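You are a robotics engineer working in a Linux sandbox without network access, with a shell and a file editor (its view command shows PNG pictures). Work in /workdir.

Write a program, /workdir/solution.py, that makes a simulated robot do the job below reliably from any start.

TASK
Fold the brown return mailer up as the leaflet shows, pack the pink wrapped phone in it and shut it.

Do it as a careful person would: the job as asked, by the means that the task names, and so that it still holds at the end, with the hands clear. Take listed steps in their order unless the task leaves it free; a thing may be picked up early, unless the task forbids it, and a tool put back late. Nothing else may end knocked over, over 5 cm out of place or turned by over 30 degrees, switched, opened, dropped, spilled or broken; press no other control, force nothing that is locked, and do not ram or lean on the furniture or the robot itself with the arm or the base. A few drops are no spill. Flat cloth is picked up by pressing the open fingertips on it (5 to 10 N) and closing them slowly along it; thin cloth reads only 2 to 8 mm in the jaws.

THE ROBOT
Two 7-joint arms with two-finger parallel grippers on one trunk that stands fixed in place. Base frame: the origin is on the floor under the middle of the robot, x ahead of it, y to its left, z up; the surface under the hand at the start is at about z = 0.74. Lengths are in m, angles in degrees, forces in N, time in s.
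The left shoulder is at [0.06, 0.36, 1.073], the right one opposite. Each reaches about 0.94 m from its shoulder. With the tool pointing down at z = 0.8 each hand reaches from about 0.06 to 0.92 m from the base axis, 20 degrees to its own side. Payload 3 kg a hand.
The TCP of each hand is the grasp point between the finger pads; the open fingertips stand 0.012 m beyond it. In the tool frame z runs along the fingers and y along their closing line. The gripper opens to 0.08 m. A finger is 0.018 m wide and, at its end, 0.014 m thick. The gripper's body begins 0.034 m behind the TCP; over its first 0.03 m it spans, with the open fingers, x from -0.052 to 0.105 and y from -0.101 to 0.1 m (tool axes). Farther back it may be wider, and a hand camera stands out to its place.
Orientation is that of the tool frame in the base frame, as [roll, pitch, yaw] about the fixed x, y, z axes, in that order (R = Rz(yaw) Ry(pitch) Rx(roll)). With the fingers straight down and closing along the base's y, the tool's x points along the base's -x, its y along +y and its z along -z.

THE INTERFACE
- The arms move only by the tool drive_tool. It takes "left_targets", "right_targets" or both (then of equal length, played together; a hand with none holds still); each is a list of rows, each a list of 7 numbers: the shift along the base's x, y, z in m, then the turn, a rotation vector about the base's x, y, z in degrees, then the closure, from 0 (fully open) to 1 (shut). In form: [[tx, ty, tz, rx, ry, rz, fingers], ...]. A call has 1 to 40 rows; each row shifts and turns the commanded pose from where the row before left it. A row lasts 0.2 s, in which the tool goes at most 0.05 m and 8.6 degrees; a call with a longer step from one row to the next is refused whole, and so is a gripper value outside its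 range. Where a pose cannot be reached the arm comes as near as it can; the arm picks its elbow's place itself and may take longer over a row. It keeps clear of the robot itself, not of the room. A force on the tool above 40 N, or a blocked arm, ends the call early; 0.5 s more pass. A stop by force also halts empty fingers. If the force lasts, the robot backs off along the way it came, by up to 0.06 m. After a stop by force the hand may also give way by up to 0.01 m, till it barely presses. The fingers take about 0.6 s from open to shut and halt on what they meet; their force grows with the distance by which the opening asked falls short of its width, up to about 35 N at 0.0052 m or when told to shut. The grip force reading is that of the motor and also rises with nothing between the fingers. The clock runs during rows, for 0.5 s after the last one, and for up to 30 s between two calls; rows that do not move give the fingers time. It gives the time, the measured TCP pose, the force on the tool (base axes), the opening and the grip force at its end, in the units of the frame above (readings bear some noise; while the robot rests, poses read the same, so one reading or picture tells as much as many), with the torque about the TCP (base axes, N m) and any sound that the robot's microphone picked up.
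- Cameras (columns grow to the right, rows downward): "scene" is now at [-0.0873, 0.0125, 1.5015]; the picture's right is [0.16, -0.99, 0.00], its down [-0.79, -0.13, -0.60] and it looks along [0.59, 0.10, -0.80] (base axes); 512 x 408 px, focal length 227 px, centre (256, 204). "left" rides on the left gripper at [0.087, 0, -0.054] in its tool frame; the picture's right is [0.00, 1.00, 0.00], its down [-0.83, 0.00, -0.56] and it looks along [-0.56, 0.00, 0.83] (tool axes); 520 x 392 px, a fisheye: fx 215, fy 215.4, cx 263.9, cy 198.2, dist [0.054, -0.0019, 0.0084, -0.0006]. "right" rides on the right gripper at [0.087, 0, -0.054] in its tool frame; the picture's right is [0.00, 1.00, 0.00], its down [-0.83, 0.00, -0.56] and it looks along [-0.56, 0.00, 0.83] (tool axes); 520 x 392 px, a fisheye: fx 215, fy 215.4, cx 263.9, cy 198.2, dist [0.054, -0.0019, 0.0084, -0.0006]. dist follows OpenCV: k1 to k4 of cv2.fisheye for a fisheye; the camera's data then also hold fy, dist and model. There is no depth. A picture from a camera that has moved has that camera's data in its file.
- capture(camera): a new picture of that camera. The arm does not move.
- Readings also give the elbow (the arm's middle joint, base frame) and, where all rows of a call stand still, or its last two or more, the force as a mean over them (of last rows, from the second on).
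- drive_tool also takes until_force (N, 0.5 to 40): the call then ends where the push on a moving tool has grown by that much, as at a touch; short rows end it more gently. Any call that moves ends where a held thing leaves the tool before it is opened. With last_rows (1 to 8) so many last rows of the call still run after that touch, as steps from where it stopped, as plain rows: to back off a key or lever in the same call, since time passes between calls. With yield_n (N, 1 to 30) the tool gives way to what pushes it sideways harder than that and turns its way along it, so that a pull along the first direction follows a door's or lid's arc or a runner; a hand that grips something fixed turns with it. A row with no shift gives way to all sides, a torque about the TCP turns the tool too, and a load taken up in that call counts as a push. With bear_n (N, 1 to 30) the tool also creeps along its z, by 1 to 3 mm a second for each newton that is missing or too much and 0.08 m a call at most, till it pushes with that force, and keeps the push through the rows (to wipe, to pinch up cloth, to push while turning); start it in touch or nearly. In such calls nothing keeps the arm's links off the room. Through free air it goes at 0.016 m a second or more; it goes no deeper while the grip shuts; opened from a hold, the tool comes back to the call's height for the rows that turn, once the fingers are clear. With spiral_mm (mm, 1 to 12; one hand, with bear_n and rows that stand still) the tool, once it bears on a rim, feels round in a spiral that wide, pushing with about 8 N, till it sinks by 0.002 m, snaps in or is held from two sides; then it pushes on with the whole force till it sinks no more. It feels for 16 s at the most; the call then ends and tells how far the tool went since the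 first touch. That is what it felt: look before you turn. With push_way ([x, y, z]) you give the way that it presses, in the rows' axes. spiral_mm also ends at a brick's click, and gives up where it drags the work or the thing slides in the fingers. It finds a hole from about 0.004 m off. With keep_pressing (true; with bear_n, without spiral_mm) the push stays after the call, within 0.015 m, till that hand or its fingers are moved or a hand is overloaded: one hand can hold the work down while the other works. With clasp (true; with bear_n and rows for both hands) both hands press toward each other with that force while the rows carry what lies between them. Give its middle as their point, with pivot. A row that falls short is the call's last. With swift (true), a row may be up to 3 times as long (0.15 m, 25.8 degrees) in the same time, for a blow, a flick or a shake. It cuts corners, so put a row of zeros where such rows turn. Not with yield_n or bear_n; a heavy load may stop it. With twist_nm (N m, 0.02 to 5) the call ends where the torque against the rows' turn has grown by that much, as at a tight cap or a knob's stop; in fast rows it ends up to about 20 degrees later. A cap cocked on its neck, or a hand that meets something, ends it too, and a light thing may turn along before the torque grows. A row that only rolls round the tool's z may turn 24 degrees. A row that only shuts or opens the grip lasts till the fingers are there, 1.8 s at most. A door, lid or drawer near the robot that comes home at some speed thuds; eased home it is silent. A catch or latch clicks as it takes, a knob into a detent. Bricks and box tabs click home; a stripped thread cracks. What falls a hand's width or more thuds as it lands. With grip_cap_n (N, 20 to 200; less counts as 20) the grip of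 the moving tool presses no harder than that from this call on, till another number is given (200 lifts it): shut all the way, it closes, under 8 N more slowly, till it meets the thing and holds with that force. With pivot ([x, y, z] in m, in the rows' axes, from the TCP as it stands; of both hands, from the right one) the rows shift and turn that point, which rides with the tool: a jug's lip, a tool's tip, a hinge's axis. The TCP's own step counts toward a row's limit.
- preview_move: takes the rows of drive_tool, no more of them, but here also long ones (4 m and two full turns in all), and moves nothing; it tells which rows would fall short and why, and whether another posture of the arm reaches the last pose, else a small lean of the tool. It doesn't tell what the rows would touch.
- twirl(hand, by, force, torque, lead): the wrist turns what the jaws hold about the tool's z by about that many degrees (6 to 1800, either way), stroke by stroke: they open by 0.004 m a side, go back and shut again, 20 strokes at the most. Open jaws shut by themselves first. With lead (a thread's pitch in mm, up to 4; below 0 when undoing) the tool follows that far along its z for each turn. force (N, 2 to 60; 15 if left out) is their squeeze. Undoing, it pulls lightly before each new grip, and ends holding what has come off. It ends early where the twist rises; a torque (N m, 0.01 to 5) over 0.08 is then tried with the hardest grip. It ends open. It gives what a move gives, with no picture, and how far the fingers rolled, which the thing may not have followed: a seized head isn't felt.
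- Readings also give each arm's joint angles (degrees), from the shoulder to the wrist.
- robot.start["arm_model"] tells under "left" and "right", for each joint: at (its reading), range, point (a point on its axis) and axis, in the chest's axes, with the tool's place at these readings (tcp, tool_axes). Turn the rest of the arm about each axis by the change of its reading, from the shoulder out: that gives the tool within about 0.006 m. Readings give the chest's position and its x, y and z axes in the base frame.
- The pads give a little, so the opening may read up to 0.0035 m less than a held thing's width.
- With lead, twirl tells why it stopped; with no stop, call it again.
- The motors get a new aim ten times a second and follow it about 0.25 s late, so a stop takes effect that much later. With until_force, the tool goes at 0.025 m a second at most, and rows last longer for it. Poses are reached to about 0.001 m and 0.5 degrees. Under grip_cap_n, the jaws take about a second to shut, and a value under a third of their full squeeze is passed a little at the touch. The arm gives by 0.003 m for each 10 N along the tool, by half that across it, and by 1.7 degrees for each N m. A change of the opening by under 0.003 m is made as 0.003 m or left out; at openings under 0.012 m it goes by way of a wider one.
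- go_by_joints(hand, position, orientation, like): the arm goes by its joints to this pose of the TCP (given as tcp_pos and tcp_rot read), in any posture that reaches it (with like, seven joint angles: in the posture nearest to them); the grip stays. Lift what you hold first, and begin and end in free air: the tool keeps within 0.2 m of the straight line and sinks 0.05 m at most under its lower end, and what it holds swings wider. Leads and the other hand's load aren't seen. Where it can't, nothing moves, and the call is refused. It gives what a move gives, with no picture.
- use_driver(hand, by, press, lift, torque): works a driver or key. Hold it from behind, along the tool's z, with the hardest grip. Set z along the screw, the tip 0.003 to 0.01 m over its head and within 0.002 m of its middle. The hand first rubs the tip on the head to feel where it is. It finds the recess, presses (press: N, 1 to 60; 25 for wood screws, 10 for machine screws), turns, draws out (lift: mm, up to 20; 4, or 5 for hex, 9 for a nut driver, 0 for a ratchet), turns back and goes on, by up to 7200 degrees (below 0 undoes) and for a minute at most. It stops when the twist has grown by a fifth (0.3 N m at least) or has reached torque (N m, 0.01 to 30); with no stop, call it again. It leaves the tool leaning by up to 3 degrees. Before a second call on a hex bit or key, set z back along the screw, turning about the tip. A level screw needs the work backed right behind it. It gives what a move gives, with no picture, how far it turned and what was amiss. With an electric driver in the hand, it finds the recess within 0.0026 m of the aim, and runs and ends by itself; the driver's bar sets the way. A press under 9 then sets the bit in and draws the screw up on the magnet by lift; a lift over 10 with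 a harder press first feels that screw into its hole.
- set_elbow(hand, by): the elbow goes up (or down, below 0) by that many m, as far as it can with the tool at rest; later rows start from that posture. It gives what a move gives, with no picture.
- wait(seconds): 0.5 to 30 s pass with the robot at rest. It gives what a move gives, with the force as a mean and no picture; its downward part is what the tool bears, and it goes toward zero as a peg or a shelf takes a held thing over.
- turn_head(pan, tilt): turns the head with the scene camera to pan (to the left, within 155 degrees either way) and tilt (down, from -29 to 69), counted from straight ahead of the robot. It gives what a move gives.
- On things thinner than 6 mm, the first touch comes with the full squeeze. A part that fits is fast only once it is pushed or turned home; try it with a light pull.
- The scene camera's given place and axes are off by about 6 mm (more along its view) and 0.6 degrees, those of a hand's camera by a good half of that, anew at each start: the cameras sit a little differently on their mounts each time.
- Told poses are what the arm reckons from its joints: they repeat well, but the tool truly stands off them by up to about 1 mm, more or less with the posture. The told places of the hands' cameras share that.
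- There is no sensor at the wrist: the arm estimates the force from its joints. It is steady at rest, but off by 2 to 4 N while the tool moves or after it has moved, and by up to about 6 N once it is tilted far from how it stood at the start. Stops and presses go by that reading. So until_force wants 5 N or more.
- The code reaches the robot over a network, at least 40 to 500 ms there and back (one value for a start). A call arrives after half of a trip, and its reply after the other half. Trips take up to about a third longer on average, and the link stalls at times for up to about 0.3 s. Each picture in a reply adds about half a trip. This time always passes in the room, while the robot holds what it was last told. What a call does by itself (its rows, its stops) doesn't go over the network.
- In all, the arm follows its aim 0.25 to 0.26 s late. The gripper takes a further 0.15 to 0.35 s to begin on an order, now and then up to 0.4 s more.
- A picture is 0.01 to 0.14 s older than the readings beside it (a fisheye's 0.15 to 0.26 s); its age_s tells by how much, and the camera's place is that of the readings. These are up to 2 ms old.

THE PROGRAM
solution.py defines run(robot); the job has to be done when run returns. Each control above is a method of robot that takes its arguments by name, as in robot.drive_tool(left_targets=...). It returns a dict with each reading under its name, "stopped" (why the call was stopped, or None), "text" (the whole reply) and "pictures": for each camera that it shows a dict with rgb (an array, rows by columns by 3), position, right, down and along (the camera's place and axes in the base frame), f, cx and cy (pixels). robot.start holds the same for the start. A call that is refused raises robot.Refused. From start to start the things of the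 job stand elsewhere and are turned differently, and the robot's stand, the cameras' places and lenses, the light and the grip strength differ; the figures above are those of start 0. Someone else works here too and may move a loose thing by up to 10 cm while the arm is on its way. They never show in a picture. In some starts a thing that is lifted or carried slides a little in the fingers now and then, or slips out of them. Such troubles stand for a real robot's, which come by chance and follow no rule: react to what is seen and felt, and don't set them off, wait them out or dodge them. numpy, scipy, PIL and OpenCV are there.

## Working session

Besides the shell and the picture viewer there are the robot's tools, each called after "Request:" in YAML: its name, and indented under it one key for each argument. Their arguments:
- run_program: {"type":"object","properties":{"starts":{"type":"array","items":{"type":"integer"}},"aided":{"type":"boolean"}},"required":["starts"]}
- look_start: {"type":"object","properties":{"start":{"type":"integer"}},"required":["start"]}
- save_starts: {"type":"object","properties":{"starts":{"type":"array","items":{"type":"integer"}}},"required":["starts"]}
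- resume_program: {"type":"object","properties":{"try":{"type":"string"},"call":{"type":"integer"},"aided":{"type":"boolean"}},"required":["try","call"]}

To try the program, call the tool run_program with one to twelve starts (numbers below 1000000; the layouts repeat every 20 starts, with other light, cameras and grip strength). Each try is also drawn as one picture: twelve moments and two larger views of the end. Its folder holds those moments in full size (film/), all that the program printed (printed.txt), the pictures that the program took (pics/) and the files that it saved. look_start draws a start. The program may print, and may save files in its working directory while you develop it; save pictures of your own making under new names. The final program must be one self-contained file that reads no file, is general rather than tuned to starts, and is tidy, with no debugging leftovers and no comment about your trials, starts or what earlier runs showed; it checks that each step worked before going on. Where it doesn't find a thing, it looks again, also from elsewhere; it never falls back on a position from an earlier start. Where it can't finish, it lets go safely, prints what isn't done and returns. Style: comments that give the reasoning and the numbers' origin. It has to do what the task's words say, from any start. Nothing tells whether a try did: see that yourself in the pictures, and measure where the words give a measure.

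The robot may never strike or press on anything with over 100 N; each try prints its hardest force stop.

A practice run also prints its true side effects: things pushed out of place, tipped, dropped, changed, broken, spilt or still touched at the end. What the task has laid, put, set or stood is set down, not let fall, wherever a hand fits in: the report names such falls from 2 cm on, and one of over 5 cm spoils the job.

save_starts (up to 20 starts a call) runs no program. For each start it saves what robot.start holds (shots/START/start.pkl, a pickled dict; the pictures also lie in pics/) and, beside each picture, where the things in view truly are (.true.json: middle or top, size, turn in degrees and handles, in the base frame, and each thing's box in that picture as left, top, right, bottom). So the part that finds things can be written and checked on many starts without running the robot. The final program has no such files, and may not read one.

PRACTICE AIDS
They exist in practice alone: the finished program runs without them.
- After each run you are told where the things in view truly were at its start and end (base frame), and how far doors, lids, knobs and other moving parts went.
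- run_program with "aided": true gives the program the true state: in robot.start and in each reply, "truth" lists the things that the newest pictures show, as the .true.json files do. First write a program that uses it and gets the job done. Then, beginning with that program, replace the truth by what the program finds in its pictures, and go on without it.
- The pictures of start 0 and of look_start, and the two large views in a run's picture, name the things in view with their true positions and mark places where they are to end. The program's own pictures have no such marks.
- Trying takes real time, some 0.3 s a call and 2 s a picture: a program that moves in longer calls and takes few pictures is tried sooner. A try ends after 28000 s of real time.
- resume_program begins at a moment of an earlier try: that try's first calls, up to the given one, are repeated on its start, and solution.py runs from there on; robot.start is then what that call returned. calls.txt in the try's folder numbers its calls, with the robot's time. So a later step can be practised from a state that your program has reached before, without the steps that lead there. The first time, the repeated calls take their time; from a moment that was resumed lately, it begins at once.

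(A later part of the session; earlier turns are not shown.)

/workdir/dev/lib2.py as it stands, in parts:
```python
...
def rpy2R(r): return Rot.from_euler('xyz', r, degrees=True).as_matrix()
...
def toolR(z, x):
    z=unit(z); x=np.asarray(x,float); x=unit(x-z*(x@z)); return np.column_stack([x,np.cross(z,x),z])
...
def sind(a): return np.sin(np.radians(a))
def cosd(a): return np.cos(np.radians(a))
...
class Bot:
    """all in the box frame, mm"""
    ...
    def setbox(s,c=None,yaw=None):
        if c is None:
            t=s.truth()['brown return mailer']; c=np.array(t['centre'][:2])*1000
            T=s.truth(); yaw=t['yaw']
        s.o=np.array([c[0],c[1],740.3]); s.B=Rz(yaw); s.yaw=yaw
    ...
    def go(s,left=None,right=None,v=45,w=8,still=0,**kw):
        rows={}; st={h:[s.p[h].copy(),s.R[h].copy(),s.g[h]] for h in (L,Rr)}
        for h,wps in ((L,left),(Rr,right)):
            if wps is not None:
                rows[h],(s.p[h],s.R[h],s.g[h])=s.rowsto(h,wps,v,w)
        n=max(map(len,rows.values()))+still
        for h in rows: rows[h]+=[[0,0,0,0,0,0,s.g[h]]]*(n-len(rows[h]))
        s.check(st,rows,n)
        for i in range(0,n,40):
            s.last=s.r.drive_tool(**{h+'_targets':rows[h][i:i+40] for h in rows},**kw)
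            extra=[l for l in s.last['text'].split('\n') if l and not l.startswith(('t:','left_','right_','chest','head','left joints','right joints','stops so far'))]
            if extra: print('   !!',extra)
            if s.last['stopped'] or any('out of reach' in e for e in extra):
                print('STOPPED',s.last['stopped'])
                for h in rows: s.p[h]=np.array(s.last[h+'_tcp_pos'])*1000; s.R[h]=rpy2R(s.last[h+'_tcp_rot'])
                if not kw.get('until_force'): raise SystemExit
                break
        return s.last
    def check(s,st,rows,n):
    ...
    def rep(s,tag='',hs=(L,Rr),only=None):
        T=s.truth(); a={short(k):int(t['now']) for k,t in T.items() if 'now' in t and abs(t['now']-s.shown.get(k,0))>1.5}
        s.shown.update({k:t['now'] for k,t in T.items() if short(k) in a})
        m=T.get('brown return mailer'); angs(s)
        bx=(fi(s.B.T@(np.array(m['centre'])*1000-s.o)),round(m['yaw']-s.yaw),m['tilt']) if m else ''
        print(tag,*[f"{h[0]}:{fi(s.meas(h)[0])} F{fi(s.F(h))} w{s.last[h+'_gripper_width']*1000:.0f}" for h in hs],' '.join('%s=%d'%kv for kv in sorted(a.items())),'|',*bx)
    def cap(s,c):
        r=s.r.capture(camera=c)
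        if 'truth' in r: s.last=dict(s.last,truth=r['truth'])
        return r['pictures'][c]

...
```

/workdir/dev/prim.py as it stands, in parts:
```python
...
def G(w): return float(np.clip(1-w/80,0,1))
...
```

```bash
cd /workdir; cat dev/prim.py; cat dev/e40.py; cat dev/e41.py
```

```text
Z=np.array([0,0,1.])
def Rflap(u,t,cam):
    """closing line along u (outward), tilted by t so that the outer finger is higher; camera toward cam"""
    u=np.asarray(u,float); return toolR(-Z*cosd(t)+u*sind(t),cam)
def G(w): return float(np.clip(1-w/80,0,1))
def onehand(H,u,cam,Lf,top=65,depth=3.5,gap=4,dth=6,push=0.6,slide=0.6):
    """H: point on the hinge line (z=0). returns approach pose and rows"""
    H=np.array([H[0],H[1],0.]); u=np.array([u[0],u[1],0.])
    def pose(A,B):
        d=A-B; t=np.degrees(np.arctan2(d[1],d[0])); w=np.hypot(*d)-14
        e=d/np.hypot(*d); m=A-e*w/2
        R=Rflap(u,t,cam); return (H+u*m[0]+Z*m[1]-R[:,2]*12.4,R,G(w))
    A0=Lf+gap; B0=A0-93.9; zB=3-depth; zA=zB-1.6
    W=[pose(np.array([A0,zA]),np.array([B0,zB]))]
    n=3
    for i in range(1,n+1): W.append(pose(np.array([A0-(gap+1.5)*i/n,zA]),np.array([B0+(gap+1.5)*i/n,zB])))
    B1=B0+gap+1.5
    for i,a in enumerate(np.arange(dth,top+0.1,dth)):
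        k=min(i+1,6)
        W.append(pose(np.array([Lf*cosd(a)-1.5-push*k,zA+Lf*sind(a)+min(a,20)/20*(depth-1)]),np.array([B1+slide*k,zB])))
    # the jaws lag the arm by about a row
    W=[(p,R,W[min(i+1,len(W)-1)][2] if i else g) for i,(p,R,g) in enumerate(W)]
    return W
def pose_now(b):
    m=b.truth()['brown return mailer']; return b.B.T@(np.array(m['centre'])*1000-b.o),m['yaw']-b.yaw
def padpose(H,u,cam,U,z,t=-3,w=80):
    """outer finger's toe at distance U outside the hinge point H, height z"""
    u=np.array([u[0],u[1],0.]); R=Rflap(u,t,cam); e=u*cosd(t)+Z*sind(t)
    return (np.array([H[0],H[1],0.])+u*U+Z*z-e*w/2-R[:,2]*12.4,R,G(w))
def strut(H,u,cam,Lf,pre,top,z0=0.4,dth=6,gap=5,dwell=2):
    W=[padpose(H,u,cam,Lf+gap,z0)]
    W+=[padpose(H,u,cam,Lf+gap-(gap+pre)*k/3,z0) for k in (1,2,3)]+[padpose(H,u,cam,Lf-pre,z0)]*dwell
    for a in np.arange(dth,top+.1,dth):
        r=Lf-pre*np.interp(a,[0,20,60],[1,1,0.3]); W.append(padpose(H,u,cam,r*cosd(a),z0+r*sind(a)))
    return W
def brief(b): return {k:round(v) for k,v in angs(b).items() if abs(v)>1.5}
def strutB(H,u,cam,Lf,pre,top,depth=2.5,dth=6,gap=5,dwell=2):
    """outer pad lifts the edge while the inner finger's heel rides on the parent panel"""
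    def P(U,z): return padpose(H,u,cam,U,z,np.degrees(np.arcsin((z-3+depth)/94)))
    z0=-depth+0.6
    W=[P(Lf+gap,z0)]+[P(Lf+gap-(gap+pre)*k/3,z0) for k in (1,2,3)]+[P(Lf-pre,z0)]*dwell
    for a in np.arange(dth,top+.1,dth):
        r=Lf-pre*np.interp(a,[0,20,60],[1,1.1,0.4]); W.append(P(r*cosd(a),z0+(Lf-pre*np.interp(a,[0,20,60],[0,0,.4]))*sind(a)))
    return W
def holdpose(P,d,tilt=15,w=56,depth=9):
    """two fingertips pressed on the card at P; the hand leans toward d (camera side)"""
    d=np.array([d[0],d[1],0.]); R=toolR(-Z*cosd(tilt)-d*sind(tilt),d)
    return (at([P[0],P[1],3-depth],R,[9,0,12.4]),R,G(w))
up=lambda w,h=90:(w[0]+[0,0,h],w[1],w[2])
def off(w,v): return (w[0]+np.asarray(v,float),w[1],w[2])
def side(H,u,U,z,t=0,w=56,cam=1):
    """fingers side by side along the hinge; their inner lower corner at U outside the hinge, height z; hand leans outward by t"""
    u=np.array([u[0],u[1],0.]); R=toolR(-Z*cosd(t)-u*sind(t),cam*u)
    return (np.array([H[0],H[1],0.])+u*U+Z*z-R@[-9*cam,0,12.4],R,G(w))
def prise(H,u,Lf,Fr,Fn,top,dth=6,w=56,cam=1,z0=-0.3,ch=0.7,gap=5,dwell=2):
    W=[side(H,u,Lf+gap,z0,-2,w,cam)]
    W+=[side(H,u,Lf+gap-(gap+ch*Fr)*k/3,z0,-2,w,cam) for k in (1,2,3)]; W+=W[-1:]*dwell
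    for a in np.arange(dth,top+.1,dth):
        fn=Fn*np.interp(a,[0,11,60],[0,1,1.3]); fu=-Fr*cosd(a)-fn*sind(a); fz=-Fr*sind(a)+fn*cosd(a)
        W.append(side(H,u,Lf*cosd(a)+ch*fu,1+Lf*sind(a)+0.33*fz,-2,w,cam))
    return W
def ready(b):
    if type(b.r).__name__=="Fake": return
    Y=np.array([0,1.,0])
    for h,s in ((L,1),(Rr,-1)):
        R=toolR(-Z*cosd(20)+s*Y*sind(20),s*Y); R=toolR(-Z*cosd(20)-s*Y*sind(-20)*-1,s*Y) if 0 else toolR(-Z*cosd(20)+s*Y*sind(20),s*Y)
        b.last=b.r.go_by_joints(hand=h,position=[0.46,0.15*s,0.92],orientation=[float(x) for x in Rot.from_matrix(R).as_euler('xyz',degrees=True)],like=[10,10,20,140,-30,48,-38])
        q=b.last[h+'_joint angles']
        b.last=b.r.set_elbow(hand=h,by=-0.05); print(h,np.round(q),b.last[h+'_elbow'])
        b.p[h]=np.array(b.last[h+'_tcp_pos'])*1000; b.R[h]=R
def jt(b): print('   q',np.round(b.last['left_joint angles']),np.round(b.last['right_joint angles']))
def sweep(H,u,Lf,ths,ts,ss,w=56,cam=1):
    """finger sides fold a flap: its edge lies on their face s above the corner, then the corner rides on the flap"""
    W=[]
    for a,t,s in zip(ths,ts,ss):
        e=np.array([cosd(a),sind(a)]); o=np.array([1.5*sind(a),1.5-1.5*cosd(a)])
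        C=o+Lf*e-s*np.array([sind(t),cosd(t)]) if a+t<90 else o+(Lf-s)*e
        W.append(side(H,u,C[0],C[1],t,w,cam))
    return W
def way(b,v): return [float(x) for x in b.B@np.asarray(v,float)]
def carry(b,c,yaw,N=6):
    """both hands, clasping, take the box frame's origin to c and turn it to yaw"""
    d=np.array([c[0],c[1],740.3])-b.o; da=(yaw-b.yaw+180)%360-180
    n=int(max(np.linalg.norm(d)/15,abs(da)/4,1))+1
    rows=[[0,0,0,0,0,0,b.g[L]]]*3+[[*map(float,d/n/1000),0,0,float(da/n),b.g[L]]]*n
    pv=(b.o-np.array(b.last['right_tcp_pos'])*1000)/1000; pv[2]=0
    b.last=b.r.drive_tool(left_targets=rows,right_targets=rows,clasp=True,bear_n=N,pivot=[float(x) for x in pv])
    print(b.last['stopped'],[l for l in b.last['text'].split('\n') if not l.startswith(('t:','left_','right_','chest','head'))])
    b.sync(L,Rr)
    for h in (L,Rr): b.R[h]=Rz(da)@b.R[h]
    b.setbox(c,yaw)
def edgelift(H,u,cam,Lf,angles,pre=3.0,tmax=25):
    """pad on the edge, rolling outward into a ramp as the edge rises"""
    W=[]
    for a in angles:
        h=Lf*sind(a); t=-float(np.clip(4+1.3*h,4,tmax)); r=Lf-pre
        W.append(padpose(H,u,cam,r*cosd(a),-0.2+h*0.985+1.0,t,56))
    return W
def hold(P,d,tilt=12,w=64,depth=8.5,z0=22):
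    Hp=holdpose(P,d,tilt,w,depth); p=Hp[0]
    return [(p+[0,0,depth+z0],Hp[1],Hp[2]),(p+[0,0,depth+4],None,None,8),(p,None,None,2.5)]
Yv=np.array([0,1.,0]); Xv=np.array([1.,0,0])
def lift(b,h,d=50,side=(0,0,0)):
    p=b.cur(h)[0]; return [(p+Z*13,None,None,5),(p+Z*d+side,)]
def s1(b):
    H,u,cam,Lf=[25,51.5],-Yv,[-1,0,0],146.9
    A=hold([22,82],[0,1],22); P0=padpose(H,u,cam,Lf+6,0.8,-4,46)
    b.go(right=[up(P0)],left=[up(A[0],60)]); b.cap('right'); b.setbox(); b.sync(L,Rr)
    b.go(right=dn(*P0[0]),left=A); b.rep('down')
    P=lambda a,pre:padpose(H,u,cam,(Lf-pre)*cosd(a),0.8+(Lf-pre)*sind(a),-4,46)
    b.go(right=[(P(0,0)[0],None,None,3),(P(0,4.3)[0],None,None,1.5)]+[P(a,4.3) for a in (0,1,3,6,10,14,18,22,26,30,34,38,42)]+[P(37,2),P(31,0),P(25,-2),P(20,-12)]); b.rep('rel')
def s2(b,log=True):
    F=[-22,-50.4]; u=-Yv
    T=lambda a:np.interp(a,[22,60,100,140,172],[26,35,35,28,6])
    S=lambda ths:sweep(F,u,44,ths,[T(a) for a in ths],[np.interp(a,[22,45,130,172],[7,6,11,11]) for a in ths],w=70,cam=1)
    r0=S([20])[0]
    b.go(right=[off(r0,u*25+Z*25),off(r0,u*25),(r0[0],None,None,8)]); b.rep('ramp')
    A2=hold([22,16],[0,1],20,depth=9.5,z0=20)
    b.go(left=lift(b,L,40)+A2); b.rep('press')
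    b.go(right=S(list(range(26,141,6)))); b.rep('s140')
    b.go(left=lift(b,L,60,(0,60,0))); b.rep('gone')
    b.go(right=S([144,147,150]),still=3); b.rep('150'); b.last=b.r.wait(seconds=20); b.rep('held')
    b.go(right=S(list(range(144,69,-6)))+[off(S([70])[0],u*20+Z*40)]); b.rep('back'); b.cap('right'); b.rep()
def s3(b):
    Bk=[-30,51.5]; u=Yv
    def S(ths):
        return sweep(Bk,u,183,ths,[np.interp(a,[10,30,90,135,160],[26,45,48,28,15]) for a in ths],[np.interp(a,[10,45,85,135,160],[9,9,14,90,95]) for a in ths],w=70,cam=1)
    r0=S([9])[0]; A=hold([-160,0],[-1,0],22,w=72,depth=9.5,z0=70)
    b.go(left=[off(r0,u*25+Z*60),off(r0,u*25)],right=[up(A[0],50)]+A); b.rep('ready')
    for a in (25,50,75,100,125,150):
        b.go(left=S([a-20,a-15,a-10,a-5,a] if a>25 else [9,12,16,20,25])); b.rep('b%d'%a)
    b.go(left=S([153,156]),still=3); b.rep('156'); b.last=b.r.wait(seconds=10)
    b.go(left=S(list(range(150,69,-6)))); b.rep('back'); b.cap('scene'); b.rep()
def cage(b,pair,c,yaw):
    E=[([0,235.3],Yv),([0,-95.4],-Yv)] if pair=='y' else [([186.5,0],Xv),([-186.5,0],-Xv)]
    if (b.B@E[0][1])[1]<0: E=E[::-1]
    P=lambda U,z:[side(H,u,U,z,0,58,1) for H,u in E]
    l,r=P(8,1.0); b.go(left=[up(l,70)],right=[up(r,70)]); b.sync(L,Rr)
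    l2,r2=P(-1.2,1.0); l3,r3=P(-1.4,7)
    b.go(left=dn(*l[0])+[(l2[0],None,None,3),(l3[0],None,None,3)],right=dn(*r[0])+[(r2[0],None,None,3),(r3[0],None,None,3)]); b.rep('caged')
    d=b.B.T@(np.array([c[0],c[1],740.3])-b.o); da=(yaw-b.yaw+180)%360-180
    n=int(max(np.linalg.norm(d)/8,abs(da)/2,1))+1
    T=lambda w,f:(Rz(da*f)@w[0]+d*f,Rz(da*f)@w[1],w[2])
    fs=np.arange(1,n+1)/n
    b.go(left=[T(l3,f) for f in fs],right=[T(r3,f) for f in fs]); b.rep('there')
    l,r=P(8,5)
    b.go(left=[T(l,1),up(T(l,1),70)],right=[T(r,1),up(T(r,1),70)])
    b.setbox(c,yaw); b.cap('left'); b.rep('slid'); b.setbox()
def panel(b,n,u,v):
    o,R,_=card_panels(angs(b))[n]; return o+R@[u,v,0],R
def park(b,h):
    s=1 if h==L else -1
    p=b.B.T@(np.array([430,s*300,980.])-b.o); R=b.B.T@toolR(-Z,[-1,0,0])
    return (p,R,0)
def turn(b,c,yaw):
    P,_=panel(b,'tuck',0,39); R=toolR(-Z,[-1,0,0])
    p=P-Z*8
    b.go(right=lift(b,Rr,120,(-10,0,0))+[park(b,Rr)],left=[(p+[0,60,50],),(p+Z*45,R,G(50))]); 
    b.go(left=[(p,None,None,15),(p,None,1)],still=2); b.rep('pinched')
    d=b.B.T@(np.array([c[0],c[1],740.3])-b.o); da=(yaw-b.yaw+180)%360-180
    T=lambda f,z:(Rz(da*f)@p+d*f+Z*z,Rz(da*f)@R)
    b.go(left=[(p+Z*15,None,None,8)]+[T(f,15) for f in np.arange(1,15)/14]+[T(1,15),(*T(1,0),None,4),(*T(1,0),G(50)),(*T(1,0),G(50)),T(1,50)])
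    b.setbox(c,yaw); b.cap('left'); b.rep('turned'); b.setbox()
def earpose(s,f,a0,c0,wall=85,t=58,z=23):
    u=Xv*s; R=toolR(-Z*cosd(t)-u*sind(t),Z); zl=z+9*sind(t)
    yh=f*(51.5+zl/np.tan(np.radians(wall)))
    return (np.array([s*(90+a0),yh-f*(c0-14),zl])-R@[9,0,12.4],R,1)
def ears(b,s,end=-11):
    W,H=(Rr,L) if s>0 else (L,Rr); A=angs(b)
    Hd=hold([-20*s,-8],[0,-1],8,w=76,depth=9.5,z0=60)
    E=lambda f,a,c:earpose(s,f,a,c,A['fwall' if f<0 else 'bwall'])
    e0=E(-1,30,-10)
    b.go(**{W:[off(e0,[s*60,-20,120]),off(e0,[0,0,40]),e0]})
    b.go(**{H:[off(Hd[0],[-s*30,-30,120])]+Hd}); b.rep('hold')
    for a,c in ((29,10),(24,28),(12,42),(0,46),(end,46)):
        b.go(**{W:[(*E(-1,a,c),10)]}); b.rep('f%d,%d'%(a,c))
    b.go(**{W:[(*E(-1,20,46),12),E(-1,58,46),E(1,58,-10),E(1,34,-10)]}); b.rep('rel')
    for a,c in ((34,10),(32,28),(22,44),(0,46),(end,46)):
        b.go(**{W:[(*E(1,a,c),10)]}); b.rep('b%d,%d'%(a,c))
    b.go(**{W:[(*E(1,20,46),12),E(1,58,46),off(E(1,58,46),[s*40,-20,100])]}); b.rep('rel')
    b.go(**{H:lift(b,H,70)+[off(Hd[0],[-s*60,-30,130])]}); b.cap('scene'); b.rep('done')
def usq(b,ths,pre,t=0,z0=1.0,w=58):
    P=lambda a,pre,dz=0:[side([s*93.3,0],Xv*s,(93.2-pre)*cosd(a),z0+dz+(93.2-pre)*sind(a),t,w,1) for s in (-1,1)]
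    l,r=P(0,-8); b.go(left=[up(l,100),up(l,40)],right=[up(r,100),up(r,40)]); b.sync(L,Rr)
    l2,r2=P(0,pre)
    b.go(left=dn(*l[0])+[(l2[0],None,None,3)],right=dn(*r[0])+[(r2[0],None,None,3)]); b.rep('caged')
    for grp in ths:
        W=[P(a,pre) for a in grp]; b.go(left=[w[0] for w in W],right=[w[1] for w in W]); b.rep('u%d'%grp[-1])
    return P
def pinchpose(s,w):
    """holder for side s: pinches the front wall near its other end"""
    u=-s*Xv; R=Rx(4)@toolR(-Z*cosd(22)-u*sind(22),u)
    return (np.array([-s*42,-52.5,25])-R@[0,0,12.4],R,G(w))
def wpose(s,x,z,t=0,w=44,corner='back'):
    R=toolR(-Z*cosd(t)-s*Xv*sind(t),-Yv); e=s*Xv*cosd(t)-Z*sind(t)
    return (np.array([s*x,0,z])+e*(w/2+(14 if corner=='back' else 0))-R[:,2]*12.4,R,G(w))
def ear2pose(s,f,a0,c0,wall=81):
    t=28 if f>0 else 3; z=22 if f>0 else 12
    R=toolR(-Z*cosd(t)+Yv*sind(t),-Yv); yh=f*(51.5+z/np.tan(np.radians(wall)))
    return (np.array([s*(90+a0+54),yh-f*c0,z+(5 if f>0 else 0)])-R@[-9*f,0,12.4],R,0)
def ears2(b,s,end=(-31,8)):
    W,H=(Rr,L) if s>0 else (L,Rr)
    Hd=hold([-100*s,0],[0,-1],8,w=76,depth=9,z0=60)
    E=lambda f,a,c:ear2pose(s,f,a,c)
    e0=E(-1,34,20)
    b.go(**{W:[off(e0,[s*30,-20,120]),off(e0,[0,0,40]),e0],H:[off(Hd[0],[-s*30,-30,90])]+Hd}); b.cap(W); b.rep('hold')
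    for f in (-1,1):
        b.go(**{W:[E(f,34,20)]+[(*E(f,a,c),10) for a,c in ((0,24),(-18,25),(-28,16),end)]},still=2); b.rep('in')
        b.go(**{W:[(*E(f,a,c),12) for a,c in ((-22,22),(0,26),(34,24))]}); b.rep('out')
    b.go(**{W:[off(E(1,34,24),[s*30,-20,100])],H:lift(b,H,70)+[off(Hd[0],[-s*60,-30,100])]}); b.cap('scene'); b.rep('done')
def floatside(b,s):
    W,H=(Rr,L) if s>0 else (L,Rr)
    p,R,g=pinchpose(s,48); u=Xv*s
    S=lambda ths:sweep([s*93.3,-22],u,93.2,ths,[np.interp(a,[10,35],[26,35]) for a in ths],[np.interp(a,[10,30],[11,12]) for a in ths],w=0,cam=1)
    r0=S([13])[0]
    b.go(**{H:[(p+[-s*30,-10,110],R,g),(p+Z*35,),(p,None,None,12),(p,None,1)],W:[off(r0,u*40+Z*100),off(r0,u*25+Z*25),(*off(r0,u*25),8)]},still=2); b.rep('pinch')
    c=np.array([0,52.5,0]); T=lambda a:(c+Rx(-a)@(p-c),Rx(-a)@R)
    b.go(**{H:[T(a) for a in (3,8,14,20,26)]}); b.cap(W); b.rep('tilted')
    b.go(**{W:[(r0[0],None,None,8)]}); b.rep('under')
    b.go(**{H:[T(a) for a in (19,14,9,5,2,0)]+[(p-Z*1.5,)]}); b.rep('down')
    for grp in ((14,19,24,30),(35,40,45,50),(55,60,65)):
        b.go(**{W:S(grp)}); b.rep('r%d'%grp[-1])
    b.go(**{W:S([58,50,42,34])+[off(S([34])[0],u*30+Z*10)]}); b.rep('rel')
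def rollover(b,s):
    W,H=(Rr,L) if s>0 else (L,Rr)
    def A(a):
        t=np.interp(a,[20,50,80],[15,12,0]); d=10
        return wpose(s,93.3+93.2*cosd(a)+1.5*sind(a)-d*sind(t),1.5+93.2*sind(a)-1.5*cosd(a)-d*cosd(t),t)
    def Bq(ps):
        r=np.interp(ps,[0,50,90],[32,32,41])+6.8; return wpose(s,93.3-r*sind(ps)+1.5*cosd(ps),46.6+r*cosd(ps)+1.5*sind(ps))
    a0=A(26)
    b.go(**{W:[off(a0,[s*30,0,40]),off(a0,[s*15,0,0])]}); b.cap(W); b.rep('ready')
    for grp in ((26,32,38,44),(50,55,60,66),(72,78,84,90)):
        b.go(**{W:[A(a) for a in grp]}); b.rep('a%d'%grp[-1])
    b.cap(W)
    for grp in ((10,20,30),(40,50,60),(70,80,90)):
        b.go(**{W:[Bq(a) for a in grp]}); b.rep('p%d'%grp[-1])
    b.cap(W)
    b.go(**{W:[(*wpose(s,59,38,corner='pad'),5)]}); b.rep('z38')
    b.go(**{W:[(*wpose(s,61,26,w=36,corner='pad'),5)]}); b.rep('z26')
    b.go(**{W:[(*wpose(s,66,18,w=30,corner='pad'),5)]}); b.rep('z18'); b.cap(W)
    b.go(**{H:[(None,None,G(26))]},still=1); b.rep('loose')
    b.go(**{W:[(None,None,G(16))]},still=1); b.rep('16')
    b.go(**{W:[(None,None,1)]},still=2); b.rep('shut'); b.cap(W)
    b.go(**{W:[(None,None,G(30))]},still=2); b.rep('open')
    b.go(**{W:lift(b,W,90),H:lift(b,H,90)}); b.cap(W); b.rep('up')
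def run(robot):
    b=Bot(robot); b.cap('scene'); b.setbox(); b.ang.update(bwall=81,fwall=80)
    b.go(left=[(np.array([-160,-40,170]),b.B.T@toolR(-Z,[-1,0,0]))],right=[(np.array([240,0,170]),b.B.T@toolR(-Z,[-1,0,0]))])
    ears2(b,1); b.setbox(); ears2(b,-1); b.setbox()
    floatside(b,1); rollover(b,1)
def run(robot):
    b=Bot(robot); b.cap('left'); b.setbox()
    E=lambda f,a,c:earpose(-1,f,a,c,81); W=L
    def st(tag): print(tag,b.last['t'],{k:round(v,1) for k,v in angs(b).items() if k in('Lfear','fwall','Rfear','bwall')})
    st('start')
    for T in (0,10,30,60,120):
        b.go(**{W:[(*E(-1,-11,46),10)]})
        for k in range(0,T,30): b.last=robot.wait(seconds=min(30,T-k))
        st('held %d'%T)
        b.go(**{W:[(*E(-1,40,46),12)]}); st('  set')
    for k in range(3): b.last=robot.wait(seconds=30); st('rest')
```

```bash
cd /workdir; cat runs/061_start17/printed.txt; cat runs/061_start17/calls.txt | tail -70; ls runs/061_start17 runs/061_start17/pics
```

```text
hold l:-101,6,16 F-2,-5,24 w76 r:178,-25,25 F1,0,-1 w80 Lbear=68 Lfear=64 Rbear=62 Rfear=61 bwall=81 fwall=79 | 1,-0,1 0 0
in l:-101,6,16 F-2,-4,25 w76 r:113,-37,25 F1,1,-1 w80 Rfear=166 fwall=74 | 1,-0,1 0 0
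out l:-101,6,16 F-2,-4,24 w76 r:178,-21,26 F1,0,-0 w80 Rfear=87 | 1,-0,1 0 0
in l:-101,7,16 F-2,-4,24 w76 r:114,33,34 F1,-0,-0 w80 Rbear=160 bwall=73 | 1,-0,1 0 0
out l:-101,7,16 F-2,-4,24 w76 r:178,17,34 F0,2,-1 w80 Rbear=83 | 1,-0,1 0 0
done l:-160,-24,176 F1,-1,-1 w76 r:208,-3,134 F1,1,-1 w80  | 1,-0,1 0 0
hold l:-178,-26,25 F2,1,-1 w80 r:100,8,16 F5,-4,19 w76  | 0,0,1 0 0
in l:-113,-37,26 F2,-0,-1 w80 r:100,8,16 F5,-3,19 w76 Lfear=167 | -1,0,1 0 0
out l:-178,-23,25 F1,-2,-1 w80 r:100,8,16 F5,-3,19 w76 Lfear=87 | -1,0,1 0 0
in l:-113,32,34 F2,-1,-2 w80 r:99,8,16 F4,-2,18 w76 Lbear=155 bwall=69 | -1,1,1 0 0
out l:-178,17,34 F4,-1,-2 w80 r:99,8,16 F5,-2,19 w76 Lbear=80 | -1,1,1 0 0
done l:-208,-3,134 F2,-1,-1 w80 r:161,-23,176 F1,1,-1 w76 lid=7 | -1,1,1 0 0
pinch l:-47,-54,38 F2,-0,2 w3 r:218,-21,17 F-0,-0,-1 w0 bwall=71 fwall=86 | -2,-1,2 0 0
tilted l:-47,-28,79 F-1,0,0 w3 r:218,-22,18 F-1,0,-1 w0  | -1,5,24 0 25
under l:-47,-28,80 F-1,-0,0 w3 r:194,-21,17 F-0,0,-0 w0  | -1,5,24 0 25
down l:-47,-54,39 F-3,-1,8 w3 r:194,-21,18 F1,-0,-1 w0 Rinn=3 Rout=7 Rtop=4 | -2,0,2 1 0
r30 l:-47,-54,39 F-1,-0,5 w3 r:183,-21,42 F2,-0,-0 w0 Rinn=10 Rout=17 Rtop=11 | -2,0,2 1 0
r50 l:-47,-54,39 F-0,-0,6 w3 r:162,-22,67 F0,1,-3 w0 Rinn=7 Rout=41 Rtop=8 | -2,0,2 0 0
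r65 l:-47,-54,39 F-1,-1,9 w3 r:144,-22,79 F1,1,-2 w0 Rout=57 | -1,0,2 0 0
rel l:-46,-54,39 F-0,-0,12 w3 r:209,-21,57 F-1,0,-1 w0 Rinn=1 Rout=25 Rtop=1 | -1,-1,2 0 0
ready l:-46,-54,39 F4,-1,8 w3 r:228,0,33 F-0,0,-2 w44  | -1,-1,2 0 0
a44 l:-47,-55,39 F0,-2,8 w3 r:196,0,60 F-0,1,-1 w44 Rinn=3 Rout=41 Rtop=4 | -1,-1,2 0 0
a66 l:-47,-54,39 F4,-2,11 w3 r:169,0,84 F2,0,-1 w44 Rinn=6 Rout=59 Rtop=7 | -1,-1,2 0 0
a90 l:-47,-55,39 F2,-2,7 w3 r:131,-0,97 F3,0,-1 w44 Rbear=87 Rfear=88 Rout=84 | -1,-1,2 0 0
p30 l:-47,-54,38 F2,-2,9 w3 r:112,1,93 F2,-1,0 w44 Rbear=91 Rfear=90 Rinn=12 Rout=90 Rtop=15 | -2,0,2 1 0
p60 l:-47,-54,38 F0,-2,10 w3 r:95,1,81 F3,1,1 w44 Rbear=95 Rtop=47 | -2,0,2 1 0
p90 l:-47,-54,38 F0,-1,10 w3 r:81,0,61 F2,0,2 w44 Rbear=102 Rfear=92 Rinn=26 Rtop=66 bwall=73 | -2,0,1 1 0
z38 l:-47,-54,38 F0,-1,9 w3 r:80,1,51 F0,0,2 w44 Rbear=99 Rfear=97 Rinn=54 Rtop=58 | -2,0,1 1 0
z26 l:-47,-54,38 F-0,-1,10 w3 r:77,1,40 F0,-1,2 w36 Rbear=93 Rfear=89 Rinn=79 Rtop=52 | -2,0,1 1 0
z18 l:-47,-54,38 F0,-1,9 w3 r:78,1,34 F-0,-1,9 w30 Rinn=95 Rtop=47 | -2,0,1 1 0
loose l:-47,-54,38 F1,-1,-0 w26 r:79,1,32 F-0,-0,5 w29 Rbear=90 Rinn=100 Rtop=46 fwall=83 | -2,0,1 1 0
16 l:-47,-54,38 F1,-1,-0 w26 r:80,1,32 F1,-1,4 w19 Rinn=113 bwall=74 | -6,0,1 0 0
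shut l:-47,-54,38 F1,-1,-0 w26 r:80,1,31 F1,-0,4 w10 Rinn=123 Rtop=51 | -9,0,1 0 0
open l:-47,-54,38 F1,-1,-0 w26 r:80,1,32 F0,0,-0 w30 Rinn=105 Rout=88 Rtop=41 bwall=77 | -2,0,1 0 0
up l:-47,-55,125 F1,-2,0 w26 r:81,0,120 F1,1,-1 w30 Lout=2 Rbear=85 Rfear=87 Rinn=83 Rout=76 Rtop=33 fwall=81 | -0,-46,57 9 60
43 132.3 s drive_tool
44 134.5 s drive_tool
45 135.5 s drive_tool
46 136.5 s drive_tool
47 137.6 s drive_tool
48 138.8 s drive_tool
49 139.8 s drive_tool
50 141.8 s drive_tool
51 144.4 s drive_tool
52 144.5 s capture
53 148.8 s drive_tool
54 155.4 s drive_tool
55 156.6 s drive_tool
56 157.5 s drive_tool
57 158.5 s drive_tool
58 159.5 s drive_tool
59 160.5 s drive_tool
60 160.6 s capture
61 162.8 s drive_tool
62 166.4 s drive_tool
63 169.2 s drive_tool
64 171.4 s drive_tool
65 171.4 s capture
66 175.4 s drive_tool
67 179.9 s drive_tool
68 179.9 s capture
69 183.0 s drive_tool
70 185.0 s drive_tool
71 188.6 s drive_tool
72 190.6 s drive_tool
73 193.7 s drive_tool
74 193.8 s capture
75 198.8 s drive_tool
76 198.9 s capture
77 201.9 s drive_tool
78 203.9 s drive_tool
79 207.7 s drive_tool
80 209.7 s drive_tool
81 212.0 s drive_tool
82 212.1 s capture
83 216.8 s drive_tool
84 219.7 s drive_tool
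85 219.8 s capture
86 221.2 s drive_tool
87 223.2 s drive_tool
88 224.6 s drive_tool
89 226.0 s drive_tool
90 227.2 s drive_tool
91 228.8 s drive_tool
92 232.2 s drive_tool
93 232.2 s capture
94 233.7 s drive_tool
95 235.1 s drive_tool
96 236.5 s drive_tool
97 236.6 s capture
98 237.8 s drive_tool
99 239.1 s drive_tool
100 240.3 s drive_tool
101 240.4 s capture
102 241.6 s drive_tool
103 242.8 s drive_tool
104 243.8 s drive_tool
105 243.9 s capture
106 245.7 s drive_tool
107 247.7 s drive_tool
108 249.5 s drive_tool
109 249.6 s capture
110 251.7 s drive_tool
111 253.9 s drive_tool
112 254.0 s capture
runs/061_start17:
calls.txt
film
film.png
pics
printed.txt
solution.py

runs/061_start17/pics:
089_scene.json
089_scene.png
092_right.json
092_right.png
100_scene.json
100_scene.png
102_left.json
102_left.png
109_scene.json
109_scene.png
112_right.json
112_right.png
121_right.json
121_right.png
126_right.json
126_right.png
130_right.json
130_right.png
134_right.json
134_right.png
139_right.json
139_right.png
142_right.json
142_right.png
```

View /workdir/start0/pics/000_scene.png

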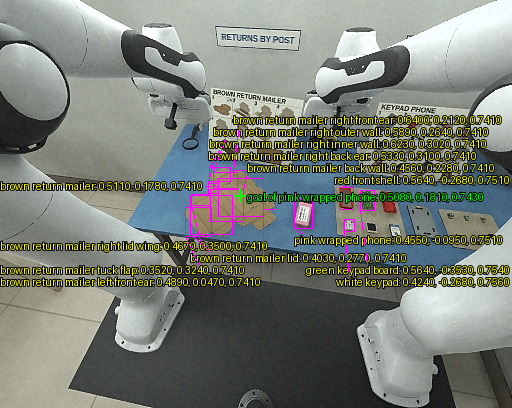

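```bash
cd /workdir; cat tmp/m.py; python3 tmp/m.py tmp/a.png 3 1.0 0 runs/061_start17/pics/{121,126,130,134,139,142}_right.png
```

```text
import sys, cv2, numpy as np
# usage: m.py out cols scale rot files...
out,cols,sc,rot=sys.argv[1],int(sys.argv[2]),float(sys.argv[3]),int(sys.argv[4])
ims=[]
for f in sys.argv[5:]:
    im=cv2.imread(f)
    if rot: im=cv2.rotate(im,cv2.ROTATE_180)
    im=cv2.resize(im,None,fx=sc,fy=sc,interpolation=cv2.INTER_CUBIC if sc>1 else cv2.INTER_AREA)
    cv2.putText(im,f.split('/')[-1][:-4],(3,14),0,0.5,(0,255,255),1)
    ims.append(im)
H=max(i.shape[0] for i in ims); W=max(i.shape[1] for i in ims)
ims=[cv2.copyMakeBorder(i,0,H-i.shape[0],0,W-i.shape[1],0) for i in ims]
while len(ims)%cols: ims.append(np.zeros_like(ims[0]))
cv2.imwrite(out,np.vstack([np.hstack(ims[r:r+cols]) for r in range(0,len(ims),cols)]))
```

View /workdir/tmp/a.png

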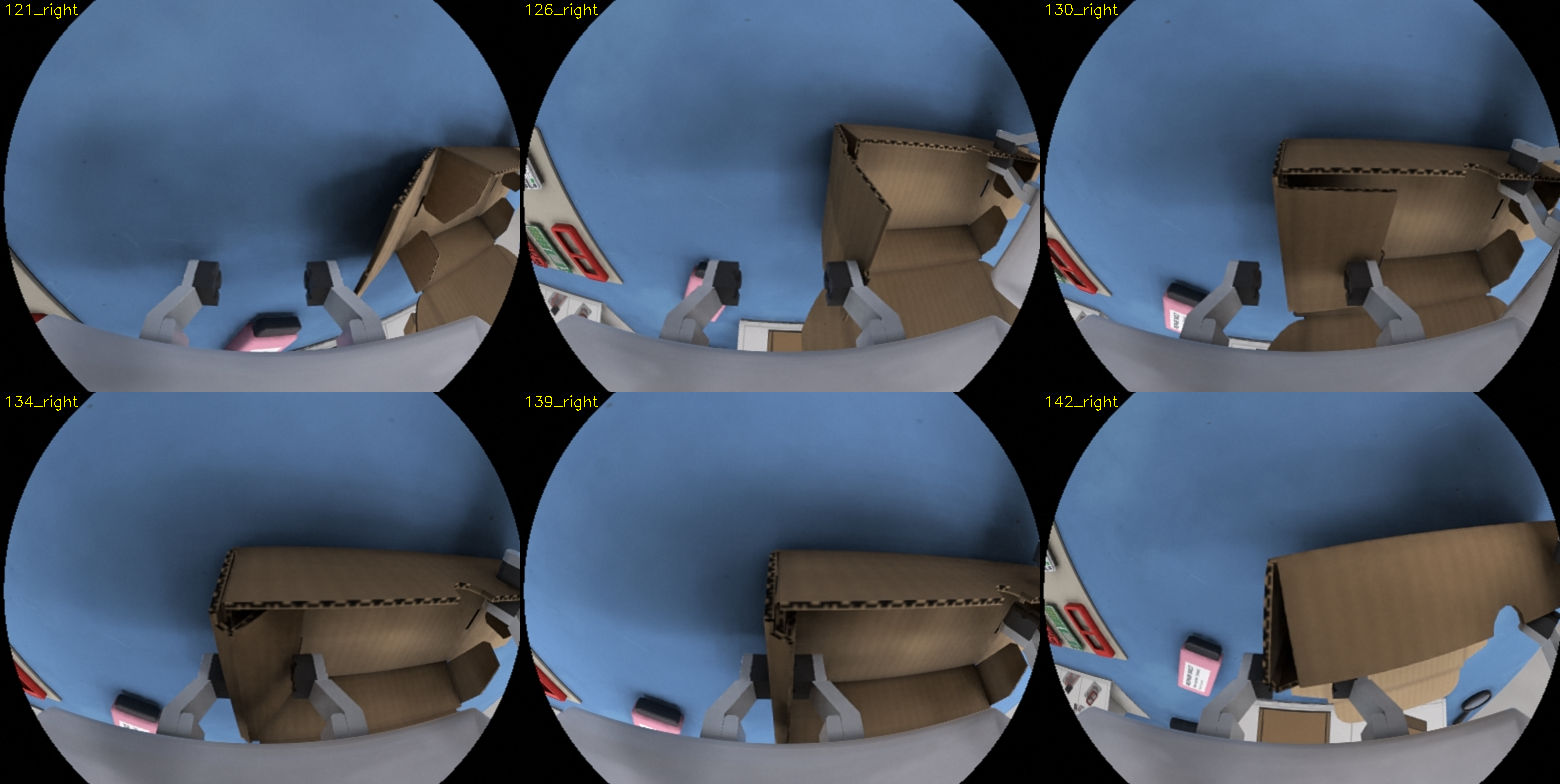

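```bash
cd /workdir; cat > dev/e42.py <<'E'
def run(robot):
    b=Bot(robot); b.cap('right'); b.setbox(); b.rep('start')
    W=Rr; s=1
    def P(z,t,w,x=90.0,y=8):
        R=toolR(-Z*cosd(t)+Yv*sind(t),-Yv)
        return (np.array([s*x,y,z])-R@[9,0,12.4],R,G(w))
    b.go(right=[(None,None,G(13))],still=1); b.rep('13')
    b.go(right=[(*P(20,12,13),4)]); b.rep('tilt')
    for z in (14,11,9,7.5,6,4.5):
        b.go(right=[(*P(z,12,13),2)],still=1); b.rep('z%g'%z); print({k:round(v) for k,v in b.ang.items() if k[0]=='R' or 'wall' in k})
    b.cap(W)
    b.go(right=[(None,None,G(9))],still=2); b.rep('shut')
    b.go(right=[(None,None,G(20))],still=2); b.rep('open')
    b.go(right=[(*P(30,12,20),4)]); b.cap(W); b.rep('up'); print({k:round(v) for k,v in b.ang.items()})
E
cat dev/lib2.py dev/prim.py dev/e42.py > solution.py
```

```text
(no output)
```

Request:
resume_program:
  try: "061_start17"
  call: 109
  aided: true

```text
start 17: the program ran to its end; ended at 257 s after 5 calls; force stops 0; side effects: return box right side is still touched; return box right inner is still touched; picture: runs/063_start17/film.png
truly, at the start (base frame, m): brown return mailer middle [0.426, 0.065, 0.741], turned -17.0 degrees; pink wrapped phone middle [0.539, -0.114, 0.751], turned 156.0 degrees; brown return mailer inside top [0.427, 0.068, 0.743], turned -17.0 degrees; red front shell middle [0.564, -0.318, 0.751], turned -90.0 degrees; white keypad middle [0.424, -0.318, 0.756], turned -90.0 degrees; brown return mailer right front ear middle [0.512, -0.038, 0.741], turned to -0.0 degrees (shut 90.0, open 0.0); green keypad board middle [0.564, -0.403, 0.754], turned -90.0 degrees; small display middle [0.424, -0.403, 0.755], turned -90.0 degrees; large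 parts board middle [0.507, -0.403, 0.746], turned -90.0 degrees; brown return mailer front wall middle [0.405, -0.006, 0.741], turned to 0.0 degrees (shut 90.0, open 0.0); brown return mailer tuck flap middle [0.49, 0.27, 0.741], turned to -0.0 degrees (shut 90.0, open 0.0); brown return mailer right inner wall middle [0.586, 0.016, 0.741], turned to 0.0 degrees (shut 90.0, open 0.0); brown return mailer right wall top middle [0.562, 0.023, 0.741], turned to 0.0 degrees (shut 90.0, open 0.0); brown return mailer lid middle [0.469, 0.205, 0.741], turned to -0.0 degrees (shut 90.0, open 0.0); brown return mailer right outer wall middle [0.537, 0.03, 0.741], turned to -0.0 degrees (shut 90.0, open 0.0); brown return mailer left lid wing middle [0.376, 0.235, 0.741], turned to 0.0 degrees (shut 90.0, open 0.0)
truly, at the end (base frame, m): brown return mailer middle [0.47, 0.118, 0.741], turned -89.0 degrees; pink wrapped phone middle [0.618, -0.12, 0.751], turned 153.0 degrees; brown return mailer inside top [0.474, 0.119, 0.743], turned -89.0 degrees; brown return mailer right outer wall middle [0.472, 0.025, 0.764], turned to 90.4 degrees (shut 90.0, open 0.0); brown return mailer right inner wall middle [0.472, 0.033, 0.769], turned to 119.8 degrees (shut 90.0, open 0.0); brown return mailer right wall top middle [0.472, 0.028, 0.789], turned to 53.4 degrees (shut 90.0, open 0.0); brown return mailer right front ear middle [0.439, 0.028, 0.766], turned to 89.8 degrees (shut 90.0, open 0.0); brown return mailer right back ear middle [0.506, 0.029, 0.766], turned to 89.8 degrees (shut 90.0, open 0.0); brown return mailer front wall middle [0.416, 0.117, 0.763], turned to 81.1 degrees (shut 90.0, open 0.0); brown return mailer left front ear middle [0.436, 0.209, 0.766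], turned to 86.9 degrees (shut 90.0, open 0.0); brown return mailer right lid wing middle [0.535, 0.022, 0.837], turned to 0.2 degrees (shut 90.0, open 0.0); brown return mailer back wall middle [0.526, 0.12, 0.764], turned to 79.6 degrees (shut 90.0, open 0.0); brown return mailer left outer wall middle [0.468, 0.234, 0.742], turned to 0.1 degrees (shut 90.0, open 0.0); brown return mailer left back ear middle [0.503, 0.213, 0.766], turned to 80.2 degrees (shut 90.0, open 0.0); brown return mailer left wall top middle [0.468, 0.26, 0.742], turned to -0.1 degrees (shut 90.0, open 0.0); brown return mailer lid middle [0.533, 0.12, 0.836], turned to 7.0 degrees (shut 90.0, open 0.0)
truly, parts that move: brown return mailer right front ear turns from 90 (shut) to 0 (open) degrees: -0 at the start, -0 to 166.6 on the way, 89.8 at the end; brown return mailer front wall turns from 90 (shut) to 0 (open) degrees: 0 at the start, 0 to 87 on the way, 81.1 at the end; brown return mailer tuck flap turns from 90 (shut) to 0 (open) degrees: -0 at the start, -0.5 to -0 on the way, -0.5 at the end; brown return mailer right inner wall turns from 90 (shut) to 0 (open) degrees: 0 at the start, 0 to 123.7 on the way, 119.8 at the end; brown return mailer right wall top turns from 90 (shut) to 0 (open) degrees: 0 at the start, 0 to 66.6 on the way, 53.4 at the end; brown return mailer lid turns from 90 (shut) to 0 (open) degrees: -0 at the start, -0 to 7 on the way, 7 at the end; brown return mailer right outer wall turns from 90 (shut) to 0 (open) degrees: -0 at the start, -0 to 90.9 on the way, 90.4 at the end; brown return mailer left lid wing turns from 90 (shut) to 0 (open) degrees: 0 at the start, 0 to 0.1 on the way, 0.1 at the end
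start l:-38,-54,39 F1,-1,-0 w26 r:90,1,32 F1,0,4 w10 Lbear=80 Lfear=87 Rbear=90 Rfear=89 Rinn=123 Rout=90 Rtop=52 bwall=76 fwall=82 lid=6 | 0,0,1 0 0
13 l:-38,-54,39 F1,-1,-0 w26 r:90,1,32 F1,-0,2 w14 Rtop=43 | 2,-0,1 0 0
tilt l:-38,-54,39 F1,-1,0 w26 r:90,14,33 F-0,-1,-0 w14 Rinn=121 Rtop=47 bwall=78 fwall=81 | 2,14,2 1 0
z14 l:-38,-54,39 F1,-1,0 w26 r:90,14,29 F2,-1,4 w14 Rtop=50 | 2,14,1 1 0
{'Rinn': 121, 'Rout': 90, 'Rtop': 50, 'Rfear': 90, 'Rbear': 90, 'fwall': 81, 'Rwing': 0, 'bwall': 79}
   !! ['stopped in row 3 (right hand): the held thing left the tool; the commanded pose is now the measured one']
STOPPED stopped in row 3 (right hand): the held thing left the tool; the commanded pose is now the measured one
```

```bash
cd /workdir; python3 - <<'E'
s=open('dev/lib2.py').read()
old="""                print('STOPPED',s.last['stopped'])
                for h in rows: s.p[h]=np.array(s.last[h+'_tcp_pos'])*1000; s.R[h]=rpy2R(s.last[h+'_tcp_rot'])
"""
new="""                print('STOPPED',s.last['stopped'])
                for h in rows: s.p[h]=np.array(s.last[h+'_tcp_pos'])*1000; s.R[h]=rpy2R(s.last[h+'_tcp_rot'])
                if 'left the tool' in (s.last['stopped'] or ''):
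                    return s.go(left=left and left[-1:],right=right and right[-1:],v=min(v,10),w=w,still=still,**kw)
"""
assert old in s
s=s.replace(old,new).replace("            if extra: print('   !!',extra)\n","            if extra and not s.last['stopped']: print('   !!',extra)\n")
open('dev/lib2.py','w').write(s)
E
sed -i 's/y=8)/y=0)/' dev/e42.py
cat dev/lib2.py dev/prim.py dev/e42.py > solution.py
```

```text
(no output)
```

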